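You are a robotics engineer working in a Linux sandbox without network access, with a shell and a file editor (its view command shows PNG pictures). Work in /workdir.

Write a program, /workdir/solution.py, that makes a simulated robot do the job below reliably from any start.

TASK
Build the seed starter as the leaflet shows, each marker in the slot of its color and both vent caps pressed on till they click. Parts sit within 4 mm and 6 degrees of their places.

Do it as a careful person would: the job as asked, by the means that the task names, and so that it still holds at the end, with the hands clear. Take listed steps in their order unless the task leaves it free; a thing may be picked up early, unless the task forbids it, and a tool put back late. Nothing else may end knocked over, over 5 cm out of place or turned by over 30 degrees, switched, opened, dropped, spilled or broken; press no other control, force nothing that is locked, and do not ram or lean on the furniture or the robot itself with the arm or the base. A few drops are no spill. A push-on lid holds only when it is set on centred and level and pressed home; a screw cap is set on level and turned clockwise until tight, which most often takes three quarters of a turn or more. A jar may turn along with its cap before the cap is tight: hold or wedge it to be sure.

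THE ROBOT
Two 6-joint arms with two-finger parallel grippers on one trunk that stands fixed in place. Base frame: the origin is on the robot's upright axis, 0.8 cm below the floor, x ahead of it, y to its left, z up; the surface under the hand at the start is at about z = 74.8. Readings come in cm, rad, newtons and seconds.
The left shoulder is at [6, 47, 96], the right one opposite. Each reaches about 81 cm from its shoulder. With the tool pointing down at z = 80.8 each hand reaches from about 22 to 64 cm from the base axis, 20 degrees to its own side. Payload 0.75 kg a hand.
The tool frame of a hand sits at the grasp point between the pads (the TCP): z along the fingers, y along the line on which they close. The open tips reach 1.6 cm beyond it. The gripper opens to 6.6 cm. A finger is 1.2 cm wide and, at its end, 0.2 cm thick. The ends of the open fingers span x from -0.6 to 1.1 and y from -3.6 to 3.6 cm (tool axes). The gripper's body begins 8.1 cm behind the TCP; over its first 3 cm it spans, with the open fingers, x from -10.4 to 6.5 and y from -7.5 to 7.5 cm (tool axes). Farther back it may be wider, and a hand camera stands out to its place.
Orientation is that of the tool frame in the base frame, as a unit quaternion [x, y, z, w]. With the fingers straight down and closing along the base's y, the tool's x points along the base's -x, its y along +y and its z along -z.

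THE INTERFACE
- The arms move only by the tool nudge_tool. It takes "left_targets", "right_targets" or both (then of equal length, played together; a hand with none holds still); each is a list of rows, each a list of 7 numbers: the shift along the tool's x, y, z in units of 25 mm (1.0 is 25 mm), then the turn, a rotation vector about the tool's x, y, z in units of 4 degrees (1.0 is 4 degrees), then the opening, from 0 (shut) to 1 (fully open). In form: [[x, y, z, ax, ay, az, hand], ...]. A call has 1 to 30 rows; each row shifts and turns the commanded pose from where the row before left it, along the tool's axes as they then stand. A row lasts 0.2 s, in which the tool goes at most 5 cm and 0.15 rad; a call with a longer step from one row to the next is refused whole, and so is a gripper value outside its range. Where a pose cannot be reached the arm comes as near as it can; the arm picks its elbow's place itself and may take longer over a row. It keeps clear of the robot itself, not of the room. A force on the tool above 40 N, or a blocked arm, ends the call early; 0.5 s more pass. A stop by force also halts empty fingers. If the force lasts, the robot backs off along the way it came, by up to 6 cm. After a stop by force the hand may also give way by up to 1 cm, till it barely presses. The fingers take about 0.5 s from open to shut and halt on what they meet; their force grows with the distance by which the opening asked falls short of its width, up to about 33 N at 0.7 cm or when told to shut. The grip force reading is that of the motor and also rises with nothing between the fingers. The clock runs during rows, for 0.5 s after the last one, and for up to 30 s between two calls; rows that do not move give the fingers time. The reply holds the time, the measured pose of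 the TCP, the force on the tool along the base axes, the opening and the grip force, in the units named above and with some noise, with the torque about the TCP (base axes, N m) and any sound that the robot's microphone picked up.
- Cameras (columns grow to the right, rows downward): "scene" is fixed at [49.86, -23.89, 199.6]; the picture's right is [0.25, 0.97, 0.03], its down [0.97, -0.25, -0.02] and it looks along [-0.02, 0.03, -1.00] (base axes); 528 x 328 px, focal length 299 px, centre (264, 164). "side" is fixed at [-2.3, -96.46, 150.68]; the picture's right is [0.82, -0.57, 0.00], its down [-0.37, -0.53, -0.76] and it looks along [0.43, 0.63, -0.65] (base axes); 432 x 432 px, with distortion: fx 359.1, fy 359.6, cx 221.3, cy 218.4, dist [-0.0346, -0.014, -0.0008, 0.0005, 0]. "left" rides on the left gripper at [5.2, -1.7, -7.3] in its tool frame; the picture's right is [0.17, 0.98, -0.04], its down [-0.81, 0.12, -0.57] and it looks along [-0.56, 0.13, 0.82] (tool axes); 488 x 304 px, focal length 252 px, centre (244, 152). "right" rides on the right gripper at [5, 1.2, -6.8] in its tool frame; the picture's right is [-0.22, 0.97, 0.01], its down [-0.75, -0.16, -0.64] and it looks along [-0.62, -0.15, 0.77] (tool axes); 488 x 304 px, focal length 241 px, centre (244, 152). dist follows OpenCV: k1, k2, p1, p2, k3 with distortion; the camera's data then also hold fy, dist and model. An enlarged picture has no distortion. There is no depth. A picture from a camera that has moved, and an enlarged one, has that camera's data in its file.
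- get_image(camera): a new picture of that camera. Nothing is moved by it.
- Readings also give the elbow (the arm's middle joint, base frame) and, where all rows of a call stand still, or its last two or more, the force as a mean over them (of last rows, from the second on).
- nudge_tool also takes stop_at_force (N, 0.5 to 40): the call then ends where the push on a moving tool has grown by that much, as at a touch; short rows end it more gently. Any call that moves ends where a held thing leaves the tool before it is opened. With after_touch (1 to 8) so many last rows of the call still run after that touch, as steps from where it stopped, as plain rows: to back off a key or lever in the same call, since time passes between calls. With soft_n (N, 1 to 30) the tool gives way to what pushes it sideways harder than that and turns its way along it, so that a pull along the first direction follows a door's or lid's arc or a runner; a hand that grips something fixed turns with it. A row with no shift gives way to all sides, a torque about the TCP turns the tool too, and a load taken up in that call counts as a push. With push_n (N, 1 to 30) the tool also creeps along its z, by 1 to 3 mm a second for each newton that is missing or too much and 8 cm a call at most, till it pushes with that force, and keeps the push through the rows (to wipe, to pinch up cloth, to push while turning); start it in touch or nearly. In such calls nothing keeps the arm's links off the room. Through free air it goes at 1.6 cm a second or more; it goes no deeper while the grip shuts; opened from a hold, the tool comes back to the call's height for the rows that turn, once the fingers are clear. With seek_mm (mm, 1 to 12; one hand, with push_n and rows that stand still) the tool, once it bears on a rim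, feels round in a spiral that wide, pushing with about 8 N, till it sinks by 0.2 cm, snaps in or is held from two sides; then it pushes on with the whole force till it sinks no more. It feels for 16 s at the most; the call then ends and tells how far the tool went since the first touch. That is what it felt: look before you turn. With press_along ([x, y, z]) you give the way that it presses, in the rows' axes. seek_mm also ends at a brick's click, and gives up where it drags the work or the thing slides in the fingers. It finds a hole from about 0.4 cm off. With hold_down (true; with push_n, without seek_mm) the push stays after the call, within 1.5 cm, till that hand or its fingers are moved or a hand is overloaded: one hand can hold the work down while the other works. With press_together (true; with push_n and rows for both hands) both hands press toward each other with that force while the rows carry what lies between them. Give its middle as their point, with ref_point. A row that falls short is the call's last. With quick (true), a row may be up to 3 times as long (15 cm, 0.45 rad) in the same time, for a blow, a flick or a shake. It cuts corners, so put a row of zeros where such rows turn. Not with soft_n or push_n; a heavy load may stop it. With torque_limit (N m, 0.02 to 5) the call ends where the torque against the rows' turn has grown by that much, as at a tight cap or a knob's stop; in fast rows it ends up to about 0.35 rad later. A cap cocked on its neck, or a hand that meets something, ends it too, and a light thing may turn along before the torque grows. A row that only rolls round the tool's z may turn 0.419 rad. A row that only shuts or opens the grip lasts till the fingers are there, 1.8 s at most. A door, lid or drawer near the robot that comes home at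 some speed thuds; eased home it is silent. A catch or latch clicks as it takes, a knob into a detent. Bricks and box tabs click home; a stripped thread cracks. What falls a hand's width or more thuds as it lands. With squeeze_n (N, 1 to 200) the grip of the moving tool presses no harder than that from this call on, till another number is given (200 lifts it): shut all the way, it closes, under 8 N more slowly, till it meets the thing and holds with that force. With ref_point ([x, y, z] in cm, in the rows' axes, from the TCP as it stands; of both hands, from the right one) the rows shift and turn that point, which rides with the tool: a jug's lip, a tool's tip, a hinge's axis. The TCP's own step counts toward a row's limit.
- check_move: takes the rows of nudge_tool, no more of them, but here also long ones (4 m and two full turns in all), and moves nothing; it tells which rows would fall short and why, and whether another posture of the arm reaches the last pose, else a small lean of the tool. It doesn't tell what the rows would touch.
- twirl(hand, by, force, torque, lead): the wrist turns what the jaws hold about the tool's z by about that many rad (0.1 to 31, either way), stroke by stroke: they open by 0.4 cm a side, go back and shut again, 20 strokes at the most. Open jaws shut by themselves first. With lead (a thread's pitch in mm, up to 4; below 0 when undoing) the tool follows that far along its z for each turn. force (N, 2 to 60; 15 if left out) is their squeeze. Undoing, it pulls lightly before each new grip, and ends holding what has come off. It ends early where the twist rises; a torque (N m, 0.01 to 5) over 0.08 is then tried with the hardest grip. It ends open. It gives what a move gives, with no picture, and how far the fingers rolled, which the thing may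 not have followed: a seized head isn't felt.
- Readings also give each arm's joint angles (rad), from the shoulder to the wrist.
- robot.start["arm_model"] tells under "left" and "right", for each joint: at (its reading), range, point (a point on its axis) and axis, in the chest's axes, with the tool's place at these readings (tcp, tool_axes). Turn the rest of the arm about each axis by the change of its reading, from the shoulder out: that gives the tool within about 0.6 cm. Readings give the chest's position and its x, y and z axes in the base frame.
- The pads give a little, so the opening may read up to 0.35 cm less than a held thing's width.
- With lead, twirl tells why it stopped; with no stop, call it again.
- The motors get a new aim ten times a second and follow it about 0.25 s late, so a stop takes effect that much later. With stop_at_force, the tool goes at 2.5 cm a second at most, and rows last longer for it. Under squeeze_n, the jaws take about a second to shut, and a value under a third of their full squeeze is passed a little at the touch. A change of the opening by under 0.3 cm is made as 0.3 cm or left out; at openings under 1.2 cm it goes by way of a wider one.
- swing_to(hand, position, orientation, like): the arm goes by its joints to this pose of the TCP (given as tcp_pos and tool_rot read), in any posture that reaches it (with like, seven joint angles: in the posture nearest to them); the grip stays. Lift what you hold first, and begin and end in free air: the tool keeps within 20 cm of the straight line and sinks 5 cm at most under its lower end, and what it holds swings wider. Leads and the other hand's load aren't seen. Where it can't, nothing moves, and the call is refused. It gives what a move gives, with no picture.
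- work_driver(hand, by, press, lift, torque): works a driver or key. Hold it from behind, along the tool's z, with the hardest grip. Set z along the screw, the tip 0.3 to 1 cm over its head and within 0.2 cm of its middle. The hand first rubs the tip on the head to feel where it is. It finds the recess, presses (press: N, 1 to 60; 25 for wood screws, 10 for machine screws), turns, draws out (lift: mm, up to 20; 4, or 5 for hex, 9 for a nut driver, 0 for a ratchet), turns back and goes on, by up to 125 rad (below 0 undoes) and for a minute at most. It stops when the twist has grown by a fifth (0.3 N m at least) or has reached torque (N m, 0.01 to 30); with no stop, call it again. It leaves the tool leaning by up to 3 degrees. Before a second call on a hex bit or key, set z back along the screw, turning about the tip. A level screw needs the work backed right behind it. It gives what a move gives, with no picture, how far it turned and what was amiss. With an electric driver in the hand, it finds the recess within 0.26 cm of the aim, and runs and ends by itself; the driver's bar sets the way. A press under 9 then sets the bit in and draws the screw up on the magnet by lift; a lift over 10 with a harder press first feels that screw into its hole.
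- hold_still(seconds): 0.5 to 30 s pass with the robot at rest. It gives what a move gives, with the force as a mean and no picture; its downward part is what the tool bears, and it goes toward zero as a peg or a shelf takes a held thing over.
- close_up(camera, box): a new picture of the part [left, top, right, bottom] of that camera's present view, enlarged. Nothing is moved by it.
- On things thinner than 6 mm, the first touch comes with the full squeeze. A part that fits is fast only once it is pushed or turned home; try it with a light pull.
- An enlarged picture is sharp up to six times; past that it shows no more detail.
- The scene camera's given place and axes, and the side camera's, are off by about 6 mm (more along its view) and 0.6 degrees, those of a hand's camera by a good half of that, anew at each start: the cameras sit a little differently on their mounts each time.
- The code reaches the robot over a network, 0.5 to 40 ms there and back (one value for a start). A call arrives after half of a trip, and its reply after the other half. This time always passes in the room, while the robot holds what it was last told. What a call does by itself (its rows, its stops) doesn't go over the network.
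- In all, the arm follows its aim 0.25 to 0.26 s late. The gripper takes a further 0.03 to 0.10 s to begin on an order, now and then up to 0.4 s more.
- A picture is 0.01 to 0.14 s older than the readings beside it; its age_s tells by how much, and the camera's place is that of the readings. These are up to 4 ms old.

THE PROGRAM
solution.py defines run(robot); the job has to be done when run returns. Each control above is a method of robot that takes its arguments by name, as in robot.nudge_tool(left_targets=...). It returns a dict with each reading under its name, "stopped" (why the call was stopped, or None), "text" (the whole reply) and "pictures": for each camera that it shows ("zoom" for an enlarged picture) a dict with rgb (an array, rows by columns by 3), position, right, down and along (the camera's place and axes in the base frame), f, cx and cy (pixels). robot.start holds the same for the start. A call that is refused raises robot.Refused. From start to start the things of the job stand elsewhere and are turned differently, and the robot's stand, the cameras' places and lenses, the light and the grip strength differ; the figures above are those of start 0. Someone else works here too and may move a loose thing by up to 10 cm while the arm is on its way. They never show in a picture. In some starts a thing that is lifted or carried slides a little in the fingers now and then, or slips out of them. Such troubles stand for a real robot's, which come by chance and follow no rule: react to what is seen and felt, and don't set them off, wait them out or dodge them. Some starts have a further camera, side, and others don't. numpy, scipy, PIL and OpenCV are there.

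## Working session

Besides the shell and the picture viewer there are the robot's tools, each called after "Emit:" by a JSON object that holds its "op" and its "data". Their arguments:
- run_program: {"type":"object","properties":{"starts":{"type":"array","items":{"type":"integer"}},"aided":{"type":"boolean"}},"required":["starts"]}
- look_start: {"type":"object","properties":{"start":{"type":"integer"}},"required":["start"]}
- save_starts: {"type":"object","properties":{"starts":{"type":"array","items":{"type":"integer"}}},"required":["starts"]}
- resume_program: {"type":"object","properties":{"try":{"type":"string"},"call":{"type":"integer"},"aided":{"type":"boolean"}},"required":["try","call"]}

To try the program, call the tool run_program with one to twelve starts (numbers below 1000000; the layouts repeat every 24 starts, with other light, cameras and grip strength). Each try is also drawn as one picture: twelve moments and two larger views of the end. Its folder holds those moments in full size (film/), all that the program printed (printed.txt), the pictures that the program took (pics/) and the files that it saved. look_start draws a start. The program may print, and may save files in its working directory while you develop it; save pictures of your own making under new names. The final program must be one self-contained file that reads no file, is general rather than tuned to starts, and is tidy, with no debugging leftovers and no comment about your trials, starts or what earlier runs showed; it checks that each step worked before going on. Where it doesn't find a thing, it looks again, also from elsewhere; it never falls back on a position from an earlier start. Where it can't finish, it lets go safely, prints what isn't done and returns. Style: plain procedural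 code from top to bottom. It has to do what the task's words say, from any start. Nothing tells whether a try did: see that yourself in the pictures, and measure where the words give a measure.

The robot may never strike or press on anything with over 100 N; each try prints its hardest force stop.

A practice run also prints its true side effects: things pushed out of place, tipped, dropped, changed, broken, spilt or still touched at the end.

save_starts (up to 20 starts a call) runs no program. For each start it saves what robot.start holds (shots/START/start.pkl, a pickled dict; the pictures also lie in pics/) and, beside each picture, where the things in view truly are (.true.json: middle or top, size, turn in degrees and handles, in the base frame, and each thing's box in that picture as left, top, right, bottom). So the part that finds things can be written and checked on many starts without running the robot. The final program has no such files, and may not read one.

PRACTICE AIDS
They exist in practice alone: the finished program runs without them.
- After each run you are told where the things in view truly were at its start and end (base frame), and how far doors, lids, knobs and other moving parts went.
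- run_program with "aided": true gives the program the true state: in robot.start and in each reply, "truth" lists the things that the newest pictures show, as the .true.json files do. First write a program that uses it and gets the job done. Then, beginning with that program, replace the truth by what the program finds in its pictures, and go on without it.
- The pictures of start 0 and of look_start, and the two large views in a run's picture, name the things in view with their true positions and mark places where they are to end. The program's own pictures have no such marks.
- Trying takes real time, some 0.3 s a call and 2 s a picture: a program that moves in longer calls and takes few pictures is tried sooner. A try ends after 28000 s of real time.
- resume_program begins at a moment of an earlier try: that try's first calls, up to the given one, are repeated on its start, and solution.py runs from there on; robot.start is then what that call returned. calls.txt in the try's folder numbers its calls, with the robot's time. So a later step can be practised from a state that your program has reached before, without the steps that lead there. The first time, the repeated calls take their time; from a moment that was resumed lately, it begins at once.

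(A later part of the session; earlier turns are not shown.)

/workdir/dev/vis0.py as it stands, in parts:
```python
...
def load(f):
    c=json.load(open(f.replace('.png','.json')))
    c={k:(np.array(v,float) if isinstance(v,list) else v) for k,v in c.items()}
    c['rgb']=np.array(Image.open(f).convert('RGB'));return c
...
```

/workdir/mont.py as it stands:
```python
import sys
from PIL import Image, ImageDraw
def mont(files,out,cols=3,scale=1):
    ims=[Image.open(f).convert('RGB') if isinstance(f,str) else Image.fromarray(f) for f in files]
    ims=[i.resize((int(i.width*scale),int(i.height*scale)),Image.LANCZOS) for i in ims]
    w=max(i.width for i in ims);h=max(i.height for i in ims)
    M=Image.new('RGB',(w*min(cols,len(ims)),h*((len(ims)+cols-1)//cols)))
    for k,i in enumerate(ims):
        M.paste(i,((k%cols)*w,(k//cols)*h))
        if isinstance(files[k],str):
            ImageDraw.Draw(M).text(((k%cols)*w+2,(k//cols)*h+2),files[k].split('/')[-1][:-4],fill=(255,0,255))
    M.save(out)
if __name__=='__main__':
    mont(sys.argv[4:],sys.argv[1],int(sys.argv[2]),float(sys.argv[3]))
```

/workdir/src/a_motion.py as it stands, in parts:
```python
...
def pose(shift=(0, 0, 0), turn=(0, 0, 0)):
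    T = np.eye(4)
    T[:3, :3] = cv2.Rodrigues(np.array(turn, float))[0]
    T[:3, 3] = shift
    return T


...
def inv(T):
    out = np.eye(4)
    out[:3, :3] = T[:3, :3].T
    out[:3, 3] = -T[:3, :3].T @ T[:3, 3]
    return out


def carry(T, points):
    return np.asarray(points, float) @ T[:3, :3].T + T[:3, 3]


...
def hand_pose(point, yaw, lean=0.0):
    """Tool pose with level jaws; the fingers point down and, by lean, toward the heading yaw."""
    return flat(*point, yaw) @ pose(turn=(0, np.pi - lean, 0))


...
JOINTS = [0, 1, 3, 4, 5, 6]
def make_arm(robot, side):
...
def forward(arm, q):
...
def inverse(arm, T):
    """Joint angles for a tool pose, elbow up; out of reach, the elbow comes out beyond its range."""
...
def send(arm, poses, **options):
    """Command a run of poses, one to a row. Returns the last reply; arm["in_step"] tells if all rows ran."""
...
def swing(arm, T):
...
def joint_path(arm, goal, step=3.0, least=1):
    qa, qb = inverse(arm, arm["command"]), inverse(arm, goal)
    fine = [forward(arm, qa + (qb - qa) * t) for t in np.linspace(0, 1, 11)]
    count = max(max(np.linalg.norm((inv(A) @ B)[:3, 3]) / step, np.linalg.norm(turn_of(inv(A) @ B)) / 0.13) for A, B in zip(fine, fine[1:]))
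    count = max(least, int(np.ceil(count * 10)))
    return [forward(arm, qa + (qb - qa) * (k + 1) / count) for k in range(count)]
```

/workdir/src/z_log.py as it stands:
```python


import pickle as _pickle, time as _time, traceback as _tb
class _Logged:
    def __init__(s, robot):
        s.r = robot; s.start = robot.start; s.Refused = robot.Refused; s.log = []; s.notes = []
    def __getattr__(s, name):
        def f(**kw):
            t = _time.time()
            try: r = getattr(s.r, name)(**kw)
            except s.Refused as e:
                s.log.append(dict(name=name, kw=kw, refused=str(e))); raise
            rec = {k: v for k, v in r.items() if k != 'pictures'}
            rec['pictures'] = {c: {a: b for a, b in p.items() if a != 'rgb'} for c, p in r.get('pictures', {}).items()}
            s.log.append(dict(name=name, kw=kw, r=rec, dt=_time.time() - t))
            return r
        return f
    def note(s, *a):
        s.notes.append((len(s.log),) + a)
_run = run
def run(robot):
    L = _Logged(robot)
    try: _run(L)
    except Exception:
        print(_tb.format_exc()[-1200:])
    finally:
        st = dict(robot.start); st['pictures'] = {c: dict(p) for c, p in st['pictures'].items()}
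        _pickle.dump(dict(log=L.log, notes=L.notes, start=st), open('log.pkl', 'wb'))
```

View /workdir/pics/a.png

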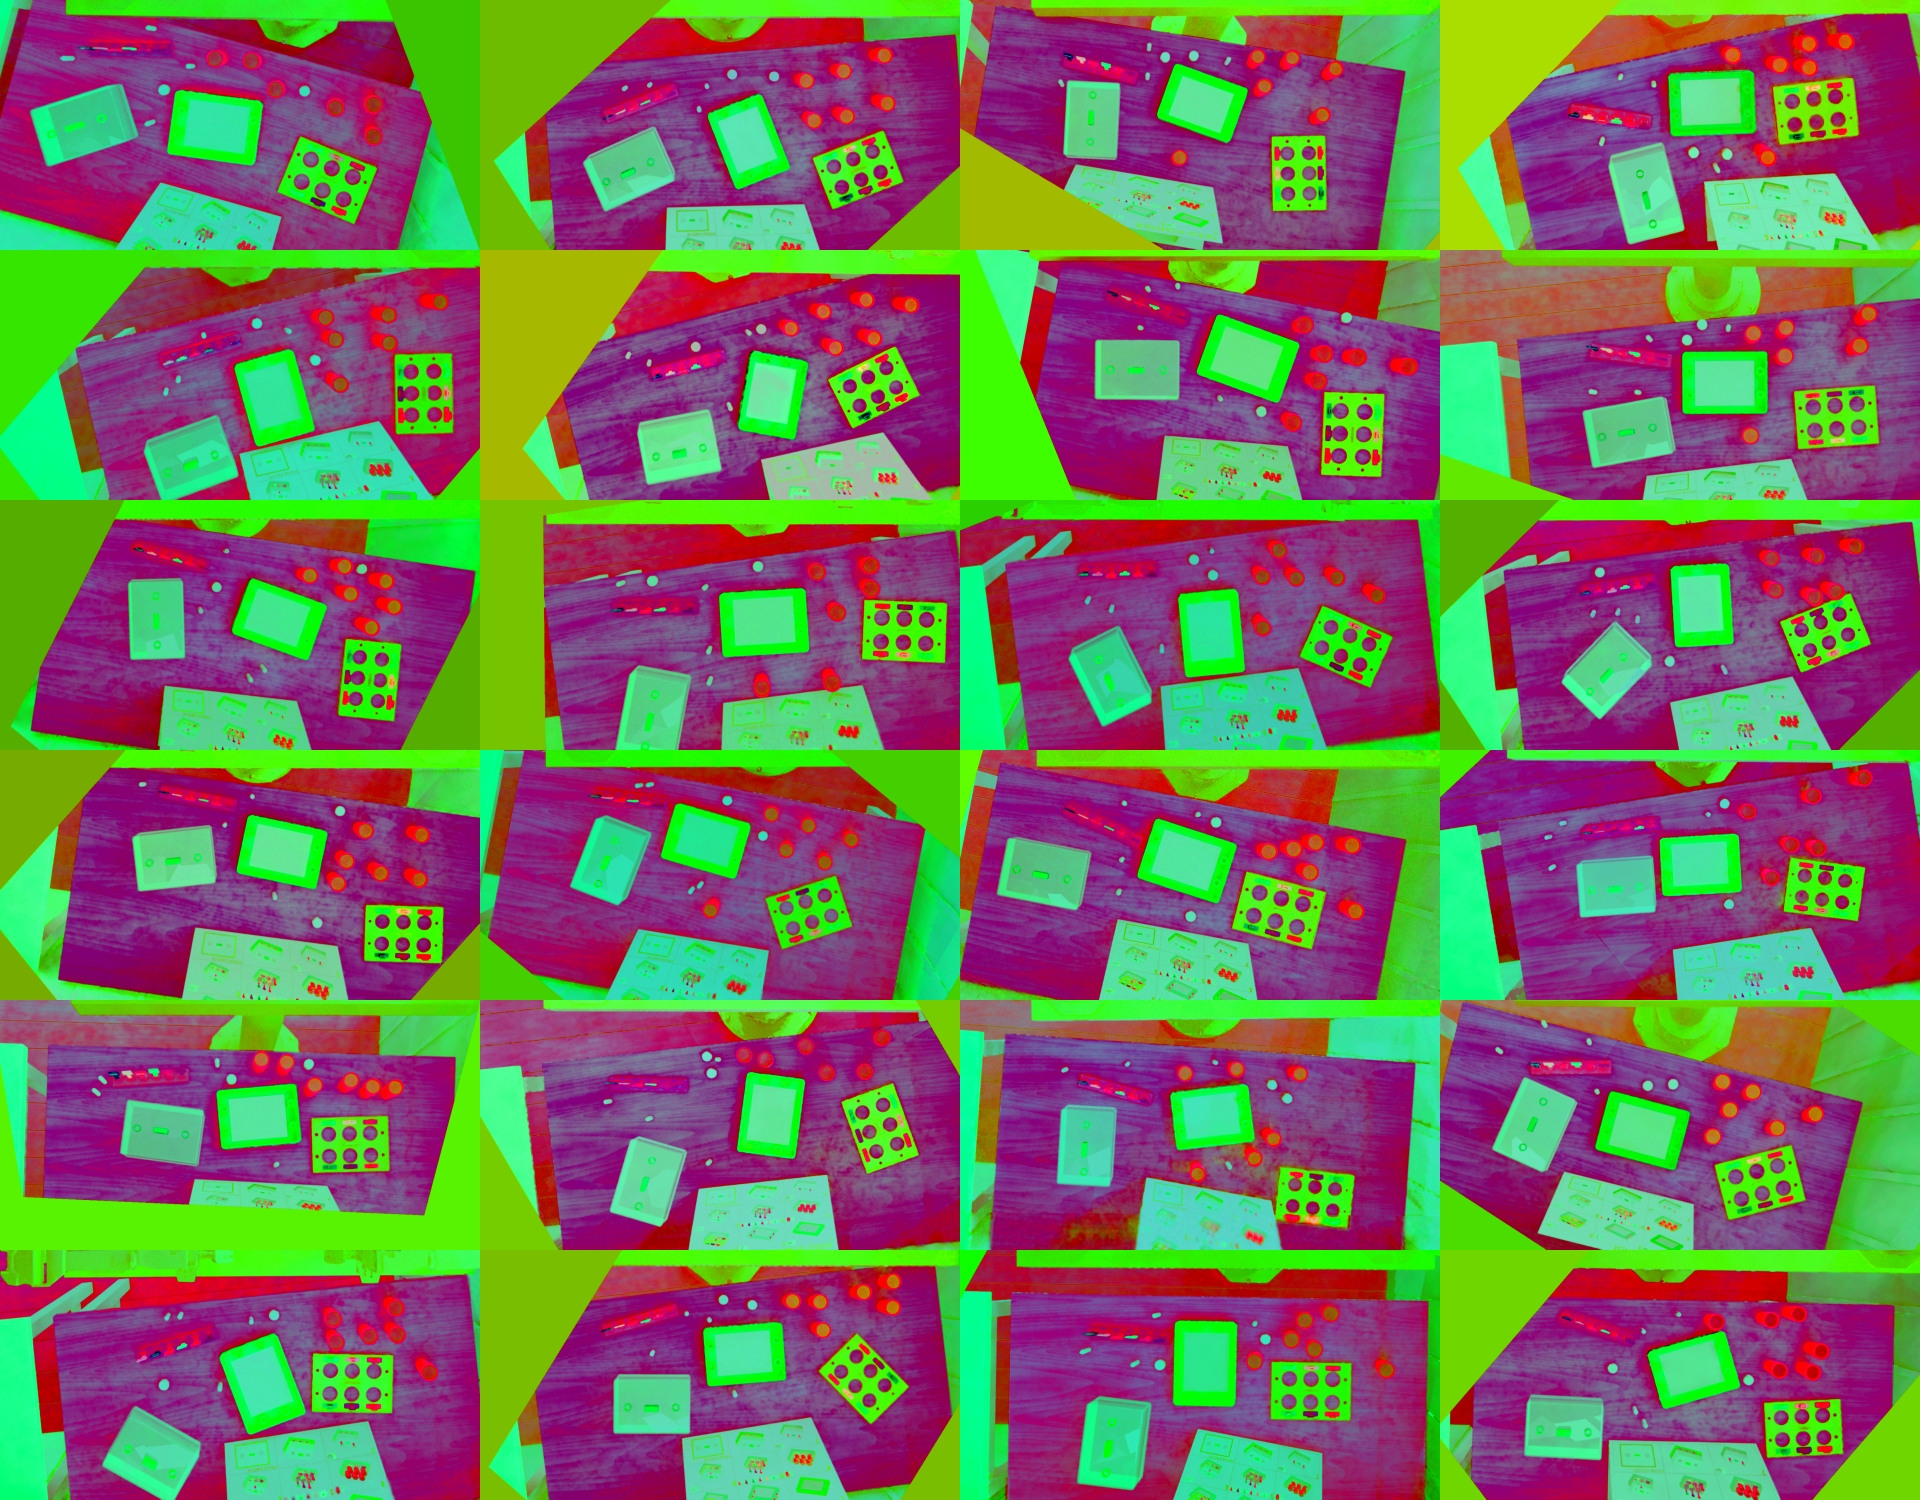

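```bash
cd /workdir && cat dev/an3.py; cd dev; python3 an3.py 2>&1 | tail -20 | cut -c1-220
```

```text
import sys;sys.path.insert(0,'/workdir/dev');sys.path.insert(0,'/workdir')
from fit0 import *
np.set_printoptions(precision=2,suppress=True,linewidth=200)
V=pickle.load(open('/workdir/dev/V.pkl','rb'))
for run in('005_start0','005_start3','005_start7'):
  st=pickle.load(open(f'/workdir/shots/{run[9:]}/start.pkl','rb'))
  for h in('left','right'):
    E=[o for o in V if o['run']==run and o['h']==h and o['med']<.2 and o['q'][2]>.5]
    if not E:continue
    m=model(st,h);R0,t0=cam_of(st['pictures'][h]);Rt=Rot.from_quat(st[h+'_tool_rot']).as_matrix();Rc=Rt.T@R0;tc=Rt.T@(t0-st[h+'_tcp_pos'])
    def pose(x,o):
        p,R,J=fk(m,o['q'],True);g=J[2]/50
        dq=x[:6].copy();dq[1]+=x[13]*g[1];dq[2]+=x[14]*g[2];dq[4]+=x[15]*g[4]
        p1,R1=fk(m,o['q']+dq);D=R1@R.T
        Rw=D@o['R0']@rotv(x[6:9]);tw=p1+D@(o['t0']-p)+R1@x[9:12]
        Ro=o['Ro']@rotv([0,0,x[12]]);return Ro.T@Rw,Ro.T@(tw-o['o'])/o['s']/(1+x[16])
    sig=np.r_[[.03]*5,.1,[.006]*3,[.3]*3,.005,.02,.02,.05,.01]
    def f(x):
        return np.concatenate([((pr(o['c'],*pose(x,o),o['P'])-o['tgt'])*o['n']).sum(1)[::2] for o in E]+[x/sig])
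    s=least_squares(f,np.zeros(17),x_scale=sig,loss='soft_l1');x=s.x
    dd=[]
    for o in E:
        R,t=pose(x,o);k=o['R0'].T@(o['tcp']-o['t0'])*1.6
        dd.append(np.r_[rotv([0,0,-o['q'][0]*(1 if h=='right' else -1)])@o['Ro']@((t+R@k)-(o['t']+o['R']@k))*10,np.degrees(Rot.from_matrix(R@o['R'].T).as_rotvec())])
    dd=np.array(dd)
    print(run,h,len(E),'dq deg',np.degrees(x[:6]),'cam',np.degrees(x[6:9]),x[9:12],'yaw %.2f'%np.degrees(x[12]),'sag',np.degrees(x[13:16]),'scale %.3f'%x[16],'px %.2f'%np.median(abs(s.fun)))
    print('    mad mm/deg',1.48*np.median(abs(dd),0),'max',abs(dd).max(0))
005_start0 right 30 dq deg [ 0.08 -1.96  1.35  0.47 -1.54  0.11] cam [-0.34  0.09  0.  ] [-0.2  -0.24  1.32] yaw 0.60 sag [-0.88  0.57 -1.49] scale -0.005 px 0.27
    mad mm/deg [0.79 0.43 0.35 0.5  0.11 0.07] max [7.49 6.38 3.02 0.83 0.75 0.76]
005_start3 left 30 dq deg [-0.36  0.49  0.06  0.53  0.23  1.05] cam [ 0.09 -0.12 -0.15] [0.23 0.06 0.01] yaw 0.32 sag [0.3  0.15 0.07] scale 0.004 px 0.18
    mad mm/deg [0.21 0.23 0.48 0.16 0.09 0.04] max [1.85 0.55 1.08 0.8  0.47 0.38]
005_start3 right 30 dq deg [-0.   -1.2   0.92  1.3  -1.11  5.01] cam [-0.39  0.25  0.3 ] [0.03 0.16 0.26] yaw 0.14 sag [-0.54  0.87 -1.13] scale -0.003 px 0.26
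    mad mm/deg [0.63 0.65 0.46 0.39 0.15 0.05] max [2.88 2.19 3.05 0.78 1.15 0.15]
005_start7 left 27 dq deg [-0.57 -1.23  0.78  1.99 -0.9  -5.19] cam [-0.29 -0.28 -0.17] [ 0.56  0.69 -0.53] yaw -0.60 sag [-0.7   0.57 -0.59] scale -0.004 px 0.25
    mad mm/deg [0.61 0.27 1.37 0.21 0.24 0.07] max [2.15 1.21 1.9  0.7  0.53 0.22]
005_start7 right 23 dq deg [-0.49  1.72 -0.91  0.58  1.96  0.37] cam [ 0.09 -0.13 -0.07] [ 0.13 -0.13 -0.02] yaw -1.01 sag [ 1.08  0.17 -0.63] scale 0.005 px 0.21
    mad mm/deg [0.35 0.35 0.66 0.22 0.07 0.06] max [9.8  1.02 9.31 1.35 1.18 0.07]
```

```bash
cd /workdir && cat > dev/an8.py <<'E'
from dims import *
R=[]
for f in glob.glob('/workdir/shots/*/start.pkl')+glob.glob('/workdir/runs/01[01]*/log.pkl'):
    st=pickle.load(open(f,'rb'));st=st.get('start',st)
    for h in('left','right'):
        p=st['pictures'][h];T=inv(pose(st[h+'_tcp_pos'],Rotation.from_quat(st[h+'_tool_rot']).as_rotvec()))
        a=T[:3,:3]@p['along'];R.append([*carry(T,p['position']),abs(carry(T,p['position'])[1]),np.degrees(np.arctan2(-a[0],a[2])),p['f'],*st[h+'_tcp_pos']])
print(np.percentile(R,[0,10,50,90,100],axis=0).round(1))
E
python3 dev/an8.py; grep -h "sound\|heard" -r runs/*/calls.txt | head -3; sed -n 1,6p runs/013_start0/calls.txt | cut -c1-200
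```

```text
[[  4.2  -2.1  -7.4   0.7  30.2 207.1  26.  -31.3  94.6]
 [  4.6  -1.7  -7.2   0.9  31.6 211.9  27.7 -15.1  98. ]
 [  5.1  -0.   -7.    1.3  35.4 230.4  33.9   2.8 102.2]
 [  5.5   1.5  -6.7   1.8  39.8 254.3  37.6  23.9 106.8]
 [  5.7   1.8  -6.6   2.1  41.4 259.4  44.5  37.4 108.5]]
1 2.0 s swing_to
2 4.9 s swing_to
3 6.0 s nudge_tool
4 6.1 s close_up
5 6.1 s close_up
6 8.0 s swing_to
```

```bash
cd /workdir && cat > dev/exp6.py <<'E'

def run(robot):
    arms={s:make_arm(robot,s) for s in('left','right')}
    swing(arms['left'],hand_pose((6,22,102),-np.pi/2))
    a=arms['right'];T=hand_pose((42,-12,90),.77,0);swing(a,T);qc=inverse(a,T)
    for j,lead,step in((0,.012,.0007),(1,.03,.0007),(2,.025,.0007),(3,.01,.001),(4,.01,.001)):
        e=np.eye(6)[j];qc=qc+lead*e;send(a,joint_path(a,forward(a,qc),least=3))
        for i in range(20):
            qc=qc+step*e;send(a,[forward(a,qc)]);robot.note('ramp',j,qc,a['q'])
        for i in range(2):
            send(a,[forward(a,qc)]*4);robot.note('ramp',j,qc,a['q'])
        qc=qc-e*(.005,.013,.008,.002,.002)[j]
E
cat src/a_motion.py dev/exp6.py src/z_log.py > solution.py
```

```text
(no output)
```

Emit:
{"op": "run_program", "data": {"starts": [0,3]}}

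```text
start 0: the program ran to its end; ended at 96 s after 117 calls; force stops 0; side effects: none; picture: runs/014_start0/film.png
truly, at the start (base frame, cm): water reservoir middle [50.7, -18.1, 76.4], turned 83.0 degrees; deck leg middle [49.6, -38.1, 77.5], turned 176.0 degrees; deck leg middle [30.3, -63.7, 77.5], turned -38.0 degrees; deck leg middle [20.7, -38.3, 77.5], turned -16.0 degrees; deck leg middle [32.1, -26.0, 77.5], turned -179.0 degrees; pot deck middle [66.4, 16.3, 76.2], turned -112.0 degrees; sown pot middle [30.2, -6.6, 78.0], turned 16.0 degrees; tomato marker middle [27.5, -47.6, 78.5], turned -90.0 degrees; sown pot middle [51.8, 29.6, 78.0], turned 41.0 degrees; squash marker middle [27.4, -34.6, 78.5], turned -90.0 degrees; sown pot middle [38.5, 0.7, 78.0], turned 3.0 degrees; basil marker middle [27.2, -56.2, 78.5], turned -90.0 degrees; sown pot middle [29.8, -17.4, 78.0], turned -32.0 degrees; carrot marker middle [27.5, -39.0, 78.5], turned -90.0 degrees; sown pot middle [43.5, 18.4, 78.0], turned 70.0 degrees; radish marker middle [27.2, -51.9, 78.5], turned -90.0 degrees
truly, at the end (base frame, cm): water reservoir middle [50.7, -18.1, 76.4], turned 83.0 degrees; deck leg middle [49.6, -38.1, 77.5], turned 176.0 degrees; deck leg middle [30.3, -63.7, 77.5], turned -38.0 degrees; deck leg middle [20.7, -38.3, 77.5], turned -16.0 degrees; deck leg middle [32.1, -26.0, 77.5], turned -179.0 degrees; pot deck middle [66.4, 16.3, 76.2], turned -112.0 degrees; sown pot middle [30.2, -6.6, 78.0], turned 16.0 degrees; tomato marker middle [27.5, -47.6, 78.5], turned -90.0 degrees; sown pot middle [51.8, 29.6, 78.0], turned 41.0 degrees; squash marker middle [27.4, -34.6, 78.5], turned -90.0 degrees; sown pot middle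 [38.5, 0.7, 78.0], turned 3.0 degrees; basil marker middle [27.2, -56.2, 78.5], turned -90.0 degrees; sown pot middle [29.8, -17.4, 78.0], turned -32.0 degrees; carrot marker middle [27.5, -39.0, 78.5], turned -90.0 degrees; sown pot middle [43.5, 18.4, 78.0], turned 70.0 degrees; radish marker middle [27.2, -51.9, 78.5], turned -90.0 degrees

start 3: the program ran to its end; ended at 96 s after 117 calls; force stops 0; side effects: none; picture: runs/014_start3/film.png
truly, at the start (base frame, cm): water reservoir middle [44.9, -0.2, 75.5], turned -88.0 degrees; deck leg middle [64.9, 1.1, 76.6], turned 59.0 degrees; deck leg middle [36.6, -28.3, 76.6], turned -8.0 degrees; deck leg middle [38.9, -18.1, 76.6], turned 126.0 degrees; deck leg middle [56.4, -34.0, 76.6], turned -105.0 degrees; pot deck middle [47.8, 32.6, 75.3], turned -84.0 degrees; sown pot middle [29.7, 5.2, 77.1], turned 78.0 degrees; tomato marker middle [49.2, -33.6, 77.6], turned -99.0 degrees; sown pot middle [32.7, 19.1, 77.1], turned -87.0 degrees; squash marker middle [51.1, -21.0, 77.6], turned -99.0 degrees; sown pot middle [25.8, 38.6, 77.1], turned 17.0 degrees; basil marker middle [47.6, -41.9, 77.6], turned -99.0 degrees; sown pot middle [60.2, 15.5, 77.1], turned 73.0 degrees; carrot marker middle [50.4, -25.2, 77.6], turned -99.0 degrees; sown pot middle [26.5, 27.7, 77.1], turned -105.0 degrees; radish marker middle [48.2, -37.7, 77.6], turned -99.0 degrees
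truly, at the end (base frame, cm): water reservoir middle [44.9, -0.2, 75.5], turned -88.0 degrees; deck leg middle [64.9, 1.1, 76.6], turned 59.0 degrees; deck leg middle [36.6, -28.3, 76.6], turned -8.0 degrees; deck leg middle [38.9, -18.1, 76.6], turned 126.0 degrees; deck leg middle [56.4, -34.0, 76.6], turned -105.0 degrees; pot deck middle [47.8, 32.6, 75.3], turned -84.0 degrees; sown pot middle [29.7, 5.2, 77.1], turned 78.0 degrees; tomato marker middle [49.2, -33.6, 77.6], turned -99.0 degrees; sown pot middle [32.7, 19.1, 77.1], turned -87.0 degrees; squash marker middle [51.1, -21.0, 77.6], turned -99.0 degrees; sown pot middle [25.8, 38.6, 77.1], turned 17.0 degrees; basil marker middle [47.6, -41.9, 77.6], turned -99.0 degrees; sown pot middle [60.2, 15.5, 77.1], turned 73.0 degrees; carrot marker middle [50.4, -25.2, 77.6], turned -99.0 degrees; sown pot middle [26.5, 27.7, 77.1], turned -105.0 degrees; radish marker middle [48.2, -37.7, 77.6], turned -99.0 degrees
```

```bash
cd /workdir && python3 - <<'E'
import pickle,glob,numpy as np
for d in sorted(glob.glob('runs/014*')):
    N=pickle.load(open(d+'/log.pkl','rb'))['notes']
    for j in range(5):
        c,q=np.array([n[3:] for n in N if n[2]==j]).transpose(1,0,2)*1000
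        print('J',j+1,'off0 %.1f'%(c-q)[0,j],' '.join('%.1f'%x for x in np.diff(q[:,j])),'| others',np.ptp(q,axis=0).round(1))
E
```

```text
J 1 off0 5.6 0.0 0.0 2.1 0.0 1.9 0.0 0.0 3.1 2.5 0.0 -0.1 2.1 0.0 1.4 0.2 0.3 0.0 0.0 0.0 0.0 0.0 | others [13.6  2.8  4.4  3.9  6.1  3.8]
J 2 off0 -7.4 0.2 5.0 0.6 3.7 0.5 0.0 0.0 -0.6 0.0 0.0 0.6 0.0 -0.0 3.4 1.0 0.0 0.0 0.0 1.7 0.1 0.0 | others [ 0.9 16.2  7.8  1.9 12.1  0.9]
J 3 off0 2.6 0.0 3.4 1.3 0.0 0.0 4.7 0.0 3.3 1.8 -1.3 0.0 0.0 0.0 1.2 0.0 4.1 4.6 1.0 -2.4 0.0 0.0 | others [ 1.3  2.2 24.   3.3 11.2  1.5]
J 4 off0 -1.2 0.0 0.0 0.0 0.0 0.0 0.0 7.5 0.0 -0.0 0.0 0.0 -0.8 0.0 0.0 6.7 1.8 0.0 1.9 0.0 0.0 0.0 | others [ 1.3  2.3  4.1 17.2  5.   2.9]
J 5 off0 -4.3 -4.5 0.0 0.0 -2.6 0.0 0.3 3.1 8.4 0.0 0.0 0.0 0.0 -1.1 0.0 0.2 1.1 8.4 -1.4 0.0 0.0 0.0 | others [ 1.2  2.3  5.5  2.9 20.3  1.5]
J 1 off0 5.1 0.0 1.8 0.1 0.0 1.0 0.0 0.7 3.2 -0.6 0.4 1.4 0.0 2.4 0.0 1.8 0.1 0.0 0.4 1.8 0.1 0.0 | others [14.9  2.5  8.1  3.2  9.   4.9]
J 2 off0 -7.0 2.0 0.5 0.3 0.0 1.0 1.0 0.3 0.0 0.7 3.2 0.0 0.7 0.0 1.8 0.0 0.0 1.3 7.3 -0.4 0.0 0.0 | others [ 1.6 20.1  8.   1.9  8.9  2. ]
J 3 off0 5.4 2.0 3.1 3.3 0.0 0.0 0.0 4.5 0.2 0.5 0.0 0.0 0.0 -0.8 -0.4 0.4 0.0 2.3 0.0 -0.9 0.0 0.0 | others [ 1.2  1.  15.2  7.5 11.   2.8]
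J 4 off0 6.0 0.0 0.0 0.0 4.9 1.7 0.0 0.0 0.0 6.1 1.6 0.0 0.0 0.0 0.0 0.0 0.0 9.8 -0.5 0.0 0.0 0.0 | others [ 1.2  2.5  4.5 24.1 11.3  4.3]
J 5 off0 4.8 0.0 2.2 0.0 5.3 0.0 0.0 0.0 4.5 -3.6 2.0 2.5 0.0 -2.7 1.6 0.0 10.8 2.8 0.0 0.0 0.0 0.0 | others [ 2.1  1.3  3.2  4.8 25.5  2.7]
```

```bash
cd /workdir && cat > dev/an9.py <<'E'
from dims import *
np.set_printoptions(precision=2)
class R:pass
D=pickle.load(open('/workdir/runs/014_start0/log.pkl','rb'));r=R();r.start=D['start'];a=make_arm(r,'right');N=D['notes']
for j in(0,3,4):
    pq=None
    for n in [n for n in N if n[2]==j][:19]:
        T=forward(a,n[3])
        if pq is not None:print(T[:3,3],(Rotation.from_matrix(T[:3,:3]).as_quat()*1000).round(1),((n[4]-pq)*1000).round(1)+0)
        pq=n[4]
    print()
E
cd dev; python3 an9.py
```

```text
[ 41.53 -11.52  90.  ] [-381.8  924.3    0.     0. ] [0. 0. 0. 0. 0. 0.]
[ 41.5 -11.5  90. ] [-382.1  924.1    0.     0. ] [0. 0. 0. 0. 0. 0.]
[ 41.48 -11.47  90.  ] [-382.4  924.     0.     0. ] [ 2.1 -1.5  2.9 -0.8 -3.3  0.5]
[ 41.45 -11.45  90.  ] [-382.7  923.9    0.     0. ] [0. 0. 0. 0. 0. 0.]
[ 41.43 -11.42  90.  ] [-383.1  923.7    0.     0. ] [ 1.9  0.7 -1.3  0.   0.6 -2.6]
[ 41.4 -11.4  90. ] [-383.4  923.6    0.     0. ] [0. 0. 0. 0. 0. 0.]
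[ 41.38 -11.37  90.  ] [-383.7  923.5    0.     0. ] [0. 0. 0. 0. 0. 0.]
[ 41.35 -11.35  90.  ] [-384.   923.3    0.     0. ] [ 3.1 -0.5  0.9  0.1 -0.4  3.1]
[ 41.33 -11.32  90.  ] [-384.3  923.2    0.     0. ] [ 2.5  2.5 -4.  -0.3  5.9 -3.7]
[ 41.3 -11.3  90. ] [-384.7  923.1    0.     0. ] [0. 0. 0. 0. 0. 0.]
[ 41.28 -11.27  90.  ] [-385.   922.9    0.     0. ] [-0.1 -0.3  0.4  0.  -0.2 -0.1]
[ 41.25 -11.25  90.  ] [-385.3  922.8    0.     0. ] [ 2.1 -1.   2.  -0.8 -2.9  0.5]
[ 41.23 -11.22  90.  ] [-385.6  922.6    0.     0. ] [0. 0. 0. 0. 0. 0.]
[ 41.2 -11.2  90. ] [-386.   922.5    0.     0. ] [ 1.4  0.  -0.1  0.   0.   0.6]
[ 41.18 -11.17  90.  ] [-386.3  922.4    0.     0. ] [ 0.2  0.2 -1.1  3.8 -0.7 -0.8]
[ 41.15 -11.15  90.  ] [-386.6  922.2    0.     0. ] [0.3 0.  0.  0.  0.  0.3]
[ 41.13 -11.13  90.  ] [-386.9  922.1    0.     0. ] [0. 0. 0. 0. 0. 0.]
[ 41.1 -11.1  90. ] [-387.3  922.     0.     0. ] [0. 0. 0. 0. 0. 0.]

[ 40.31 -11.89  87.59] [-383.4  923.    -6.7  -30.8] [0. 0. 0. 0. 0. 0.]
[ 40.29 -11.87  87.59] [-383.3  923.1   -6.3  -31. ] [0. 0. 0. 0. 0. 0.]
[ 40.28 -11.86  87.59] [-383.2  923.1   -5.8  -31.2] [0. 0. 0. 0. 0. 0.]
[ 40.27 -11.84  87.59] [-383.   923.2   -5.4  -31.4] [0. 0. 0. 0. 0. 0.]
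[ 40.25 -11.83  87.59] [-382.9  923.2   -4.9  -31.5] [0. 0. 0. 0. 0. 0.]
[ 40.24 -11.82  87.59] [-382.7  923.3   -4.5  -31.7] [0. 0. 0. 0. 0. 0.]
[ 40.23 -11.8   87.59] [-382.6  923.3   -4.   -31.9] [ 0.1  1.3 -3.2  7.5  3.3  2.2]
[ 40.21 -11.79  87.59] [-382.5  923.4   -3.6  -32.1] [0. 0. 0. 0. 0. 0.]
[ 40.2  -11.78  87.6 ] [-382.3  923.5   -3.2  -32.3] [ 0.   0.5 -0.9  0.   0.4  0. ]
[ 40.19 -11.76  87.6 ] [-382.2  923.5   -2.7  -32.5] [0. 0. 0. 0. 0. 0.]
[ 40.17 -11.75  87.6 ] [-382.1  923.6   -2.3  -32.6] [0. 0. 0. 0. 0. 0.]
[ 40.16 -11.74  87.6 ] [-381.9  923.6   -1.8  -32.8] [ 0.4 -0.6  0.9 -0.8 -2.2  0.7]
[ 40.14 -11.72  87.6 ] [-381.8  923.7   -1.4  -33. ] [0. 0. 0. 0. 0. 0.]
[ 40.13 -11.71  87.6 ] [-381.6  923.7   -1.   -33.2] [0. 0. 0. 0. 0. 0.]
[ 40.12 -11.69  87.6 ] [-381.5  923.8   -0.5  -33.4] [ 0.3  1.1 -0.8  6.7 -0.7  0. ]
[ 40.1  -11.68  87.6 ] [-381.4  923.8   -0.1  -33.6] [-0.7 -0.5  1.   1.8 -1.2 -1.3]
[ 40.09 -11.67  87.6 ] [-381.2  923.9    0.4  -33.8] [0. 0. 0. 0. 0. 0.]
[ 40.08 -11.65  87.6 ] [-381.1  923.9    0.8  -33.9] [-0.6 -0.3  0.5  1.9 -1.  -1.2]

[ 39.92 -11.84  87.62] [-381.2  923.6   -1.9  -39.3] [ 0.5 -1.4  2.2 -1.5 -4.5  0.9]
[ 39.91 -11.85  87.62] [-381.2  923.6   -2.1  -39.8] [0. 0. 0. 0. 0. 0.]
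[ 39.89 -11.86  87.62] [-381.2  923.6   -2.3  -40.2] [0. 0. 0. 0. 0. 0.]
[ 39.88 -11.88  87.62] [-381.2  923.6   -2.5  -40.7] [ 0.3 -0.7  1.4 -0.8 -2.6  0.5]
[ 39.86 -11.89  87.62] [-381.2  923.6   -2.7  -41.1] [0. 0. 0. 0. 0. 0.]
[ 39.85 -11.91  87.62] [-381.2  923.5   -2.9  -41.6] [ 0.  -0.1 -0.1  0.   0.3  0. ]
[ 39.84 -11.92  87.62] [-381.2  923.5   -3.1  -42.1] [ 0.   0.5  0.8 -0.3  3.1  0.1]
[ 39.82 -11.94  87.63] [-381.2  923.5   -3.3  -42.5] [-1.1  1.5 -1.7  1.1  8.4 -1.3]
[ 39.81 -11.95  87.63] [-381.2  923.5   -3.5  -43. ] [0. 0. 0. 0. 0. 0.]
[ 39.79 -11.96  87.63] [-381.2  923.5   -3.7  -43.4] [0. 0. 0. 0. 0. 0.]
[ 39.78 -11.98  87.63] [-381.2  923.4   -3.9  -43.9] [0. 0. 0. 0. 0. 0.]
[ 39.77 -11.99  87.63] [-381.2  923.4   -4.   -44.4] [0. 0. 0. 0. 0. 0.]
[ 39.75 -12.01  87.63] [-381.2  923.4   -4.2  -44.8] [-0.1 -1.8  2.9  0.  -1.1 -0.2]
[ 39.74 -12.02  87.64] [-381.2  923.4   -4.4  -45.3] [0. 0. 0. 0. 0. 0.]
[ 39.72 -12.03  87.64] [-381.2  923.4   -4.6  -45.8] [ 0.1  0.2 -0.4  0.   0.2  0.1]
[ 39.71 -12.05  87.64] [-381.2  923.3   -4.8  -46.2] [-0.1  1.8 -2.9  0.   1.1 -0.1]
[ 39.7  -12.06  87.64] [-381.2  923.3   -5.   -46.7] [ 0.4 -1.6  2.2 -0.6  8.4 -0.1]
[ 39.68 -12.08  87.64] [-381.2  923.3   -5.2  -47.1] [ 0.   0.7 -1.2 -0.8 -1.4  0.2]
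```

```bash
cd /workdir && cat > dev/an9.py <<'E'
from dims import *
np.set_printoptions(precision=2)
class R:pass
D=pickle.load(open('/workdir/runs/014_start3/log.pkl','rb'));r=R();r.start=D['start'];a=make_arm(r,'right');N=D['notes']
for j in(1,2,3,4):
    pq=None
    for i,n in enumerate([n for n in N if n[2]==j][:20]):
        T=forward(a,n[3]);rep=D['log'][n[0]-1]['r'];q=np.degrees(np.array(rep['right_joint angles'])[JOINTS])*10;p=np.array(rep['right_tcp_pos'])*10;u=np.array(rep['right_tool_rot'])*1000
        if pq is not None and (abs(p-pp).max()>.15 or abs(u-pu).max()>1.5):print(i,T[:3,3],Rotation.from_matrix(T[:3,:3]).as_euler('xyz',degrees=True),'dp',(p-pp).round(1)+0,'du',(u-pu).round()+0,'dq',(q-pq).round()+0)
        pq,pp,pu=q,p,u
    print()
E
cd dev; python3 an9.py
```

```text
1 [ 41.11 -11.4   88.43] [-180.     -1.8  -134.68] dp [-0.1 -0.3 -1.5] du [ 0.  0.  0. -1.] dq [0. 2. 0. 0. 0. 0.]
3 [ 41.1  -11.41  88.36] [-180.     -1.88 -134.68] dp [ 0.2  0.2 -0.5] du [0. 0. 0. 1.] dq [ 0.  1.  0.  0. -2.  0.]
5 [ 41.09 -11.42  88.29] [-180.     -1.96 -134.68] dp [ 0.1 -0.1 -0.9] du [0. 0. 0. 0.] dq [ 0.  0.  2.  0. -2.  0.]
6 [ 41.09 -11.42  88.25] [-180.     -2.   -134.68] dp [-1.1 -0.5 -1.5] du [ 0.  0. -1. -2.] dq [0. 1. 1. 0. 1. 0.]
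7 [ 41.08 -11.43  88.22] [-180.     -2.04 -134.68] dp [ 0.  -0.6 -0.4] du [ 0.  0.  0. -1.] dq [0. 0. 0. 0. 1. 0.]
9 [ 41.08 -11.43  88.15] [-180.     -2.12 -134.68] dp [0.2 0.1 0. ] du [0. 0. 0. 0.] dq [ 0.  0.  0.  0. -1.  0.]
10 [ 41.07 -11.44  88.11] [-180.     -2.16 -134.68] dp [-0.6 -0.5 -1.2] du [ 0.  0. -1. -3.] dq [0. 2. 0. 0. 2. 0.]
12 [ 41.07 -11.45  88.04] [-180.     -2.24 -134.68] dp [-0.1 -0.1 -0.5] du [ 0. -1. -1.  0.] dq [0. 0. 0. 0. 0. 0.]
14 [ 41.06 -11.45  87.97] [-180.     -2.32 -134.68] dp [-0.1  0.5 -0.7] du [0. 0. 0. 0.] dq [ 0.  1.  0.  0. -1.  0.]
17 [ 41.05 -11.47  87.87] [-180.     -2.44 -134.68] dp [ 0.3 -0.2 -0.9] du [0. 0. 0. 0.] dq [ 0.  1.  0.  0. -1.  0.]
18 [ 41.04 -11.47  87.83] [-180.     -2.48 -134.68] dp [-1.  -1.2 -3.1] du [ 0.  0. -2. -6.] dq [ 0.  4. -1.  0.  4.  0.]

1 [ 40.57 -11.95  87.72] [-179.99   -3.29 -134.68] dp [-0.5 -0.3 -0.6] du [ 0.  0.  0. -1.] dq [ 0.  0.  2.  0. -1.  0.]
2 [ 40.55 -11.97  87.7 ] [-179.99   -3.33 -134.68] dp [-0.2 -0.4 -1.1] du [ 0.  0. -1.  0.] dq [ 0.  0.  2.  0. -1.  0.]
3 [ 40.54 -11.98  87.68] [-179.99   -3.37 -134.68] dp [-0.6 -0.4 -0.9] du [ 0.  0.  0. -1.] dq [ 0.  0.  2.  0. -1.  0.]
7 [ 40.48 -12.04  87.6 ] [-179.99   -3.53 -134.68] dp [-0.5 -0.7 -1.2] du [ 0.  0.  0. -1.] dq [ 0.  0.  2.  0. -2.  0.]
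8 [ 40.47 -12.05  87.58] [-179.99   -3.57 -134.68] dp [ 0.   0.  -0.2] du [0. 0. 0. 0.] dq [0. 0. 0. 0. 0. 0.]
9 [ 40.45 -12.07  87.56] [-179.99   -3.61 -134.68] dp [-0.8 -2.   0.3] du [-1. -1. -5. -3.] dq [ 0.  0.  0. -3.  6.  0.]
13 [ 40.39 -12.13  87.49] [-179.99   -3.77 -134.68] dp [-0.3  0.2  0. ] du [ 1.  1.  1. -1.] dq [0. 0. 0. 1. 0. 0.]
17 [ 40.33 -12.19  87.41] [-179.99   -3.93 -134.68] dp [ 0.1  0.  -0.4] du [0. 0. 0. 1.] dq [ 0.  0.  1.  0. -1.  0.]

4 [ 40.27 -11.84  87.59] [ 179.19   -3.56 -134.91] dp [ 0.2  1.  -0.4] du [0. 0. 3. 1.] dq [ 0.  0.  0.  1. -3.  0.]
5 [ 40.25 -11.83  87.59] [ 179.14   -3.56 -134.92] dp [-0.7  0.   0.2] du [ 1.  1.  0. -2.] dq [0. 0. 0. 2. 2. 0.]
6 [ 40.24 -11.82  87.59] [ 179.08   -3.56 -134.94] dp [-0.3 -0.2  0. ] du [0. 0. 0. 0.] dq [0. 0. 0. 0. 1. 0.]
9 [ 40.2  -11.78  87.6 ] [ 178.92   -3.56 -134.98] dp [ 0.1  1.3 -0.2] du [1. 0. 4. 2.] dq [ 0.  0.  0.  2. -3.  0.]
10 [ 40.19 -11.76  87.6 ] [ 178.87   -3.56 -135.  ] dp [-0.7 -0.3  0.3] du [ 0.  0.  0. -2.] dq [0. 0. 0. 2. 1. 0.]
17 [ 40.09 -11.67  87.6 ] [ 178.49   -3.56 -135.11] dp [-2.3  0.6  0. ] du [ 0.  0.  3. -5.] dq [ 0.  0.  0.  6.  4. -1.]
18 [ 40.08 -11.65  87.6 ] [ 178.43   -3.56 -135.12] dp [1.2 0.7 0. ] du [0. 0. 1. 3.] dq [ 0.  0.  0. -1. -3.  0.]

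2 [ 39.91 -11.85  87.62] [ 178.49   -4.31 -135.09] dp [-0.2 -0.2  0.1] du [ 0.  0.  0. -1.] dq [0. 0. 0. 0. 1. 0.]
4 [ 39.88 -11.88  87.62] [ 178.49   -4.42 -135.08] dp [-0.8 -0.7  0. ] du [ 0.  0.  0. -3.] dq [0. 0. 0. 1. 3. 0.]
8 [ 39.82 -11.94  87.63] [ 178.49   -4.65 -135.08] dp [-0.2 -0.7  0. ] du [ 0.  0. -3. -1.] dq [ 0.  0.  0. -2.  2.  0.]
9 [ 39.81 -11.95  87.63] [ 178.49   -4.71 -135.08] dp [ 0.2  0.1 -0.1] du [0. 0. 1. 1.] dq [ 0.  0.  0.  0. -1.  0.]
10 [ 39.79 -11.96  87.63] [ 178.49   -4.76 -135.08] dp [-0.5  0.   0.1] du [ 0.  0.  0. -1.] dq [0. 0. 0. 1. 1. 0.]
14 [ 39.74 -12.02  87.64] [ 178.49   -4.99 -135.07] dp [-0.1 -0.1 -0.3] du [ 0.  0.  0. -1.] dq [0. 0. 1. 0. 0. 0.]
16 [ 39.71 -12.05  87.64] [ 178.49   -5.11 -135.07] dp [-2.  -1.6  0.2] du [ 0. -1. -3. -5.] dq [0. 0. 0. 1. 7. 0.]
17 [ 39.7  -12.06  87.64] [ 178.49   -5.16 -135.06] dp [-0.5 -0.4  0.1] du [ 0.  0.  1. -2.] dq [0. 0. 0. 0. 1. 0.]
```

```bash
cd /workdir && cat > dev/an10.py <<'E'
from dims import *
np.set_printoptions(precision=2)
class R:pass
def quant(T,pq,rq,mode):
    p=T[:3,3];r=Rotation.from_matrix(T[:3,:3])
    if pq:p=np.round(p/pq)*pq
    if rq:
        if mode=='rv':r=Rotation.from_rotvec(np.round(r.as_rotvec()/rq)*rq)
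        elif mode=='q':r=Rotation.from_quat(np.round(r.as_quat()/rq)*rq)
        else:r=Rotation.from_euler(mode,np.round(r.as_euler(mode)/rq)*rq)
    return pose(p,r.as_rotvec())
Ds=[]
for d in sorted(glob.glob('/workdir/runs/014*')):
    D=pickle.load(open(d+'/log.pkl','rb'));r=R();r.start=D['start'];Ds.append((make_arm(r,'right'),D['notes']))
for pq,rq,mode in[(0,0,0),(.1,0,0),(0,.01,'rv'),(.1,.01,'rv'),(.05,.01,'rv'),(.1,.01,'xyz'),(.1,np.radians(.5),'rv'),(.1,np.radians(.5),'xyz'),(.1,.005,'q')]:
    out=[]
    for a,N in Ds:
        c=np.array([inverse(a,quant(forward(a,n[3]),pq,rq,mode)) for n in N]);q=np.array([n[4] for n in N]);d=np.diff(q,axis=0);o=(c-q)[1:]*1000
        out.append([np.concatenate([o[m,j]-o[m,j].mean() for m in(d[:,j]>.0017,d[:,j]<-.0025) if m.any()]).std() for j in range(5)])
    print(pq,round(rq,4),mode,*np.array(out))
E
cd dev; python3 an10.py
```

```text
0 0 0 [1.36 4.96 4.81 1.31 3.28] [0.48 2.6  4.32 3.15 2.97]
0.1 0 0 [1.24 4.25 5.18 1.28 3.11] [0.8  3.22 4.87 3.16 3.1 ]
0 0.01 rv [1.62 5.93 6.04 2.74 3.95] [0.78 2.65 5.78 3.92 5.07]
0.1 0.01 rv [1.49 5.16 6.37 2.73 3.64] [1.08 2.49 6.08 3.94 5.03]
0.05 0.01 rv [1.61 6.14 5.99 2.74 3.8 ] [0.93 2.7  6.03 3.93 5.17]
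0.1 0.01 xyz [1.24 3.94 5.72 4.05 4.86] [0.63 4.3  3.72 4.7  4.77]
0.1 0.0087 rv [0.95 4.57 6.74 2.55 4.83] [0.85 3.74 5.3  3.34 3.74]
0.1 0.0087 xyz [1.24 5.47 6.22 1.84 4.99] [0.8  3.95 4.99 3.86 4.75]
0.1 0.005 q [1.24 5.16 6.39 2.5  4.93] [0.8  3.28 6.76 4.69 5.42]
```

```bash
cd /workdir && cat > dev/an10.py <<'E'
from dims import *
np.set_printoptions(precision=2)
class R:pass
for d in sorted(glob.glob('/workdir/runs/014*')):
    D=pickle.load(open(d+'/log.pkl','rb'));r=R();r.start=D['start'];a=make_arm(r,'right');N=D['notes']
    C=Rotation.from_matrix([forward(a,n[3])[:3,:3] for n in N]);M=Rotation.from_matrix([forward(a,n[4])[:3,:3] for n in N]);same=np.diff([n[2] for n in N])==0
    dm=(M[1:]*M[:-1].inv()).as_rotvec()[same][:,:2]
    def score(Q):
        dq=(Q[1:]*Q[:-1].inv()).as_rotvec()[same][:,:2];return (dq*dm).sum()/np.sqrt((dq**2).sum()*(dm**2).sum()+1e-20)
    qs=dict(rv=lambda X:Rotation.from_rotvec(X.as_rotvec().round(2)),eul=lambda X:Rotation.from_euler('xyz',X.as_euler('xyz').round(2)),mat=lambda X:Rotation.from_matrix(X.as_matrix().round(2)),q3=lambda X:Rotation.from_quat(X.as_quat().round(3)))
    print(d[-7:],'plain %.2f'%score(C))
    for k,f in qs.items():
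        S=[(score(Z.inv()*f(Z*C)),p) for p in np.arange(-180,180,.1) for Z in[Rotation.from_euler('z',p,degrees=True)]]
        O=[(score(f(C*Rotation.from_rotvec(np.array(o)/1000))),o) for o in itertools.product(range(-6,7),range(-6,7),range(-6,7,2))]
        print(' ',k,np.round(sorted(S)[-2:],2).tolist(),'%.2f'%max(O)[0],max(O)[1])
    print(D['log'][1]['r']['text'][:60],D['log'][1]['r']['right_tcp_pos'],D['log'][1]['r']['right_tool_rot'],np.round(D['log'][1]['kw']['orientation'],4))
E
cd dev; python3 an10.py
```

```text
_start0 plain 0.28
  rv [[0.42, -37.9], [0.43, -33.5]] 0.30 (-6, 1, 4)
  eul [[0.15, -95.2], [0.15, -64.2]] 0.45 (0, 5, -2)
  mat [[0.3, 154.6], [0.3, -25.4]] 0.42 (2, 6, -2)
  q3 [[0.36, -17.7], [0.36, 162.3]] 0.28 (3, 5, 0)
clock: 3.4
left_tcp_pos: [6.08, 21.92, 101.63]
left_tool_rot [41.56, -12.46, 89.09] [-0.373, 0.928, -0.005, -0.014] [-0.38  0.93  0.    0.  ]
_start3 plain 0.33
  rv [[0.4, 162.9], [0.42, 160.8]] 0.42 (2, 4, -2)
  eul [[0.06, -25.3], [0.06, -108.4]] 0.42 (-1, 2, 4)
  mat [[0.28, 80.4], [0.28, 170.4]] 0.38 (-6, -2, 0)
  q3 [[0.41, 136.7], [0.41, -43.3]] 0.31 (-2, 6, 6)
clock: 3.1
left_tcp_pos: [6.07, 21.91, 101.64]
left_tool_rot [41.88, -12.03, 89.62] [-0.372, 0.928, -0.003, -0.006] [-0.38  0.93  0.    0.  ]
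```

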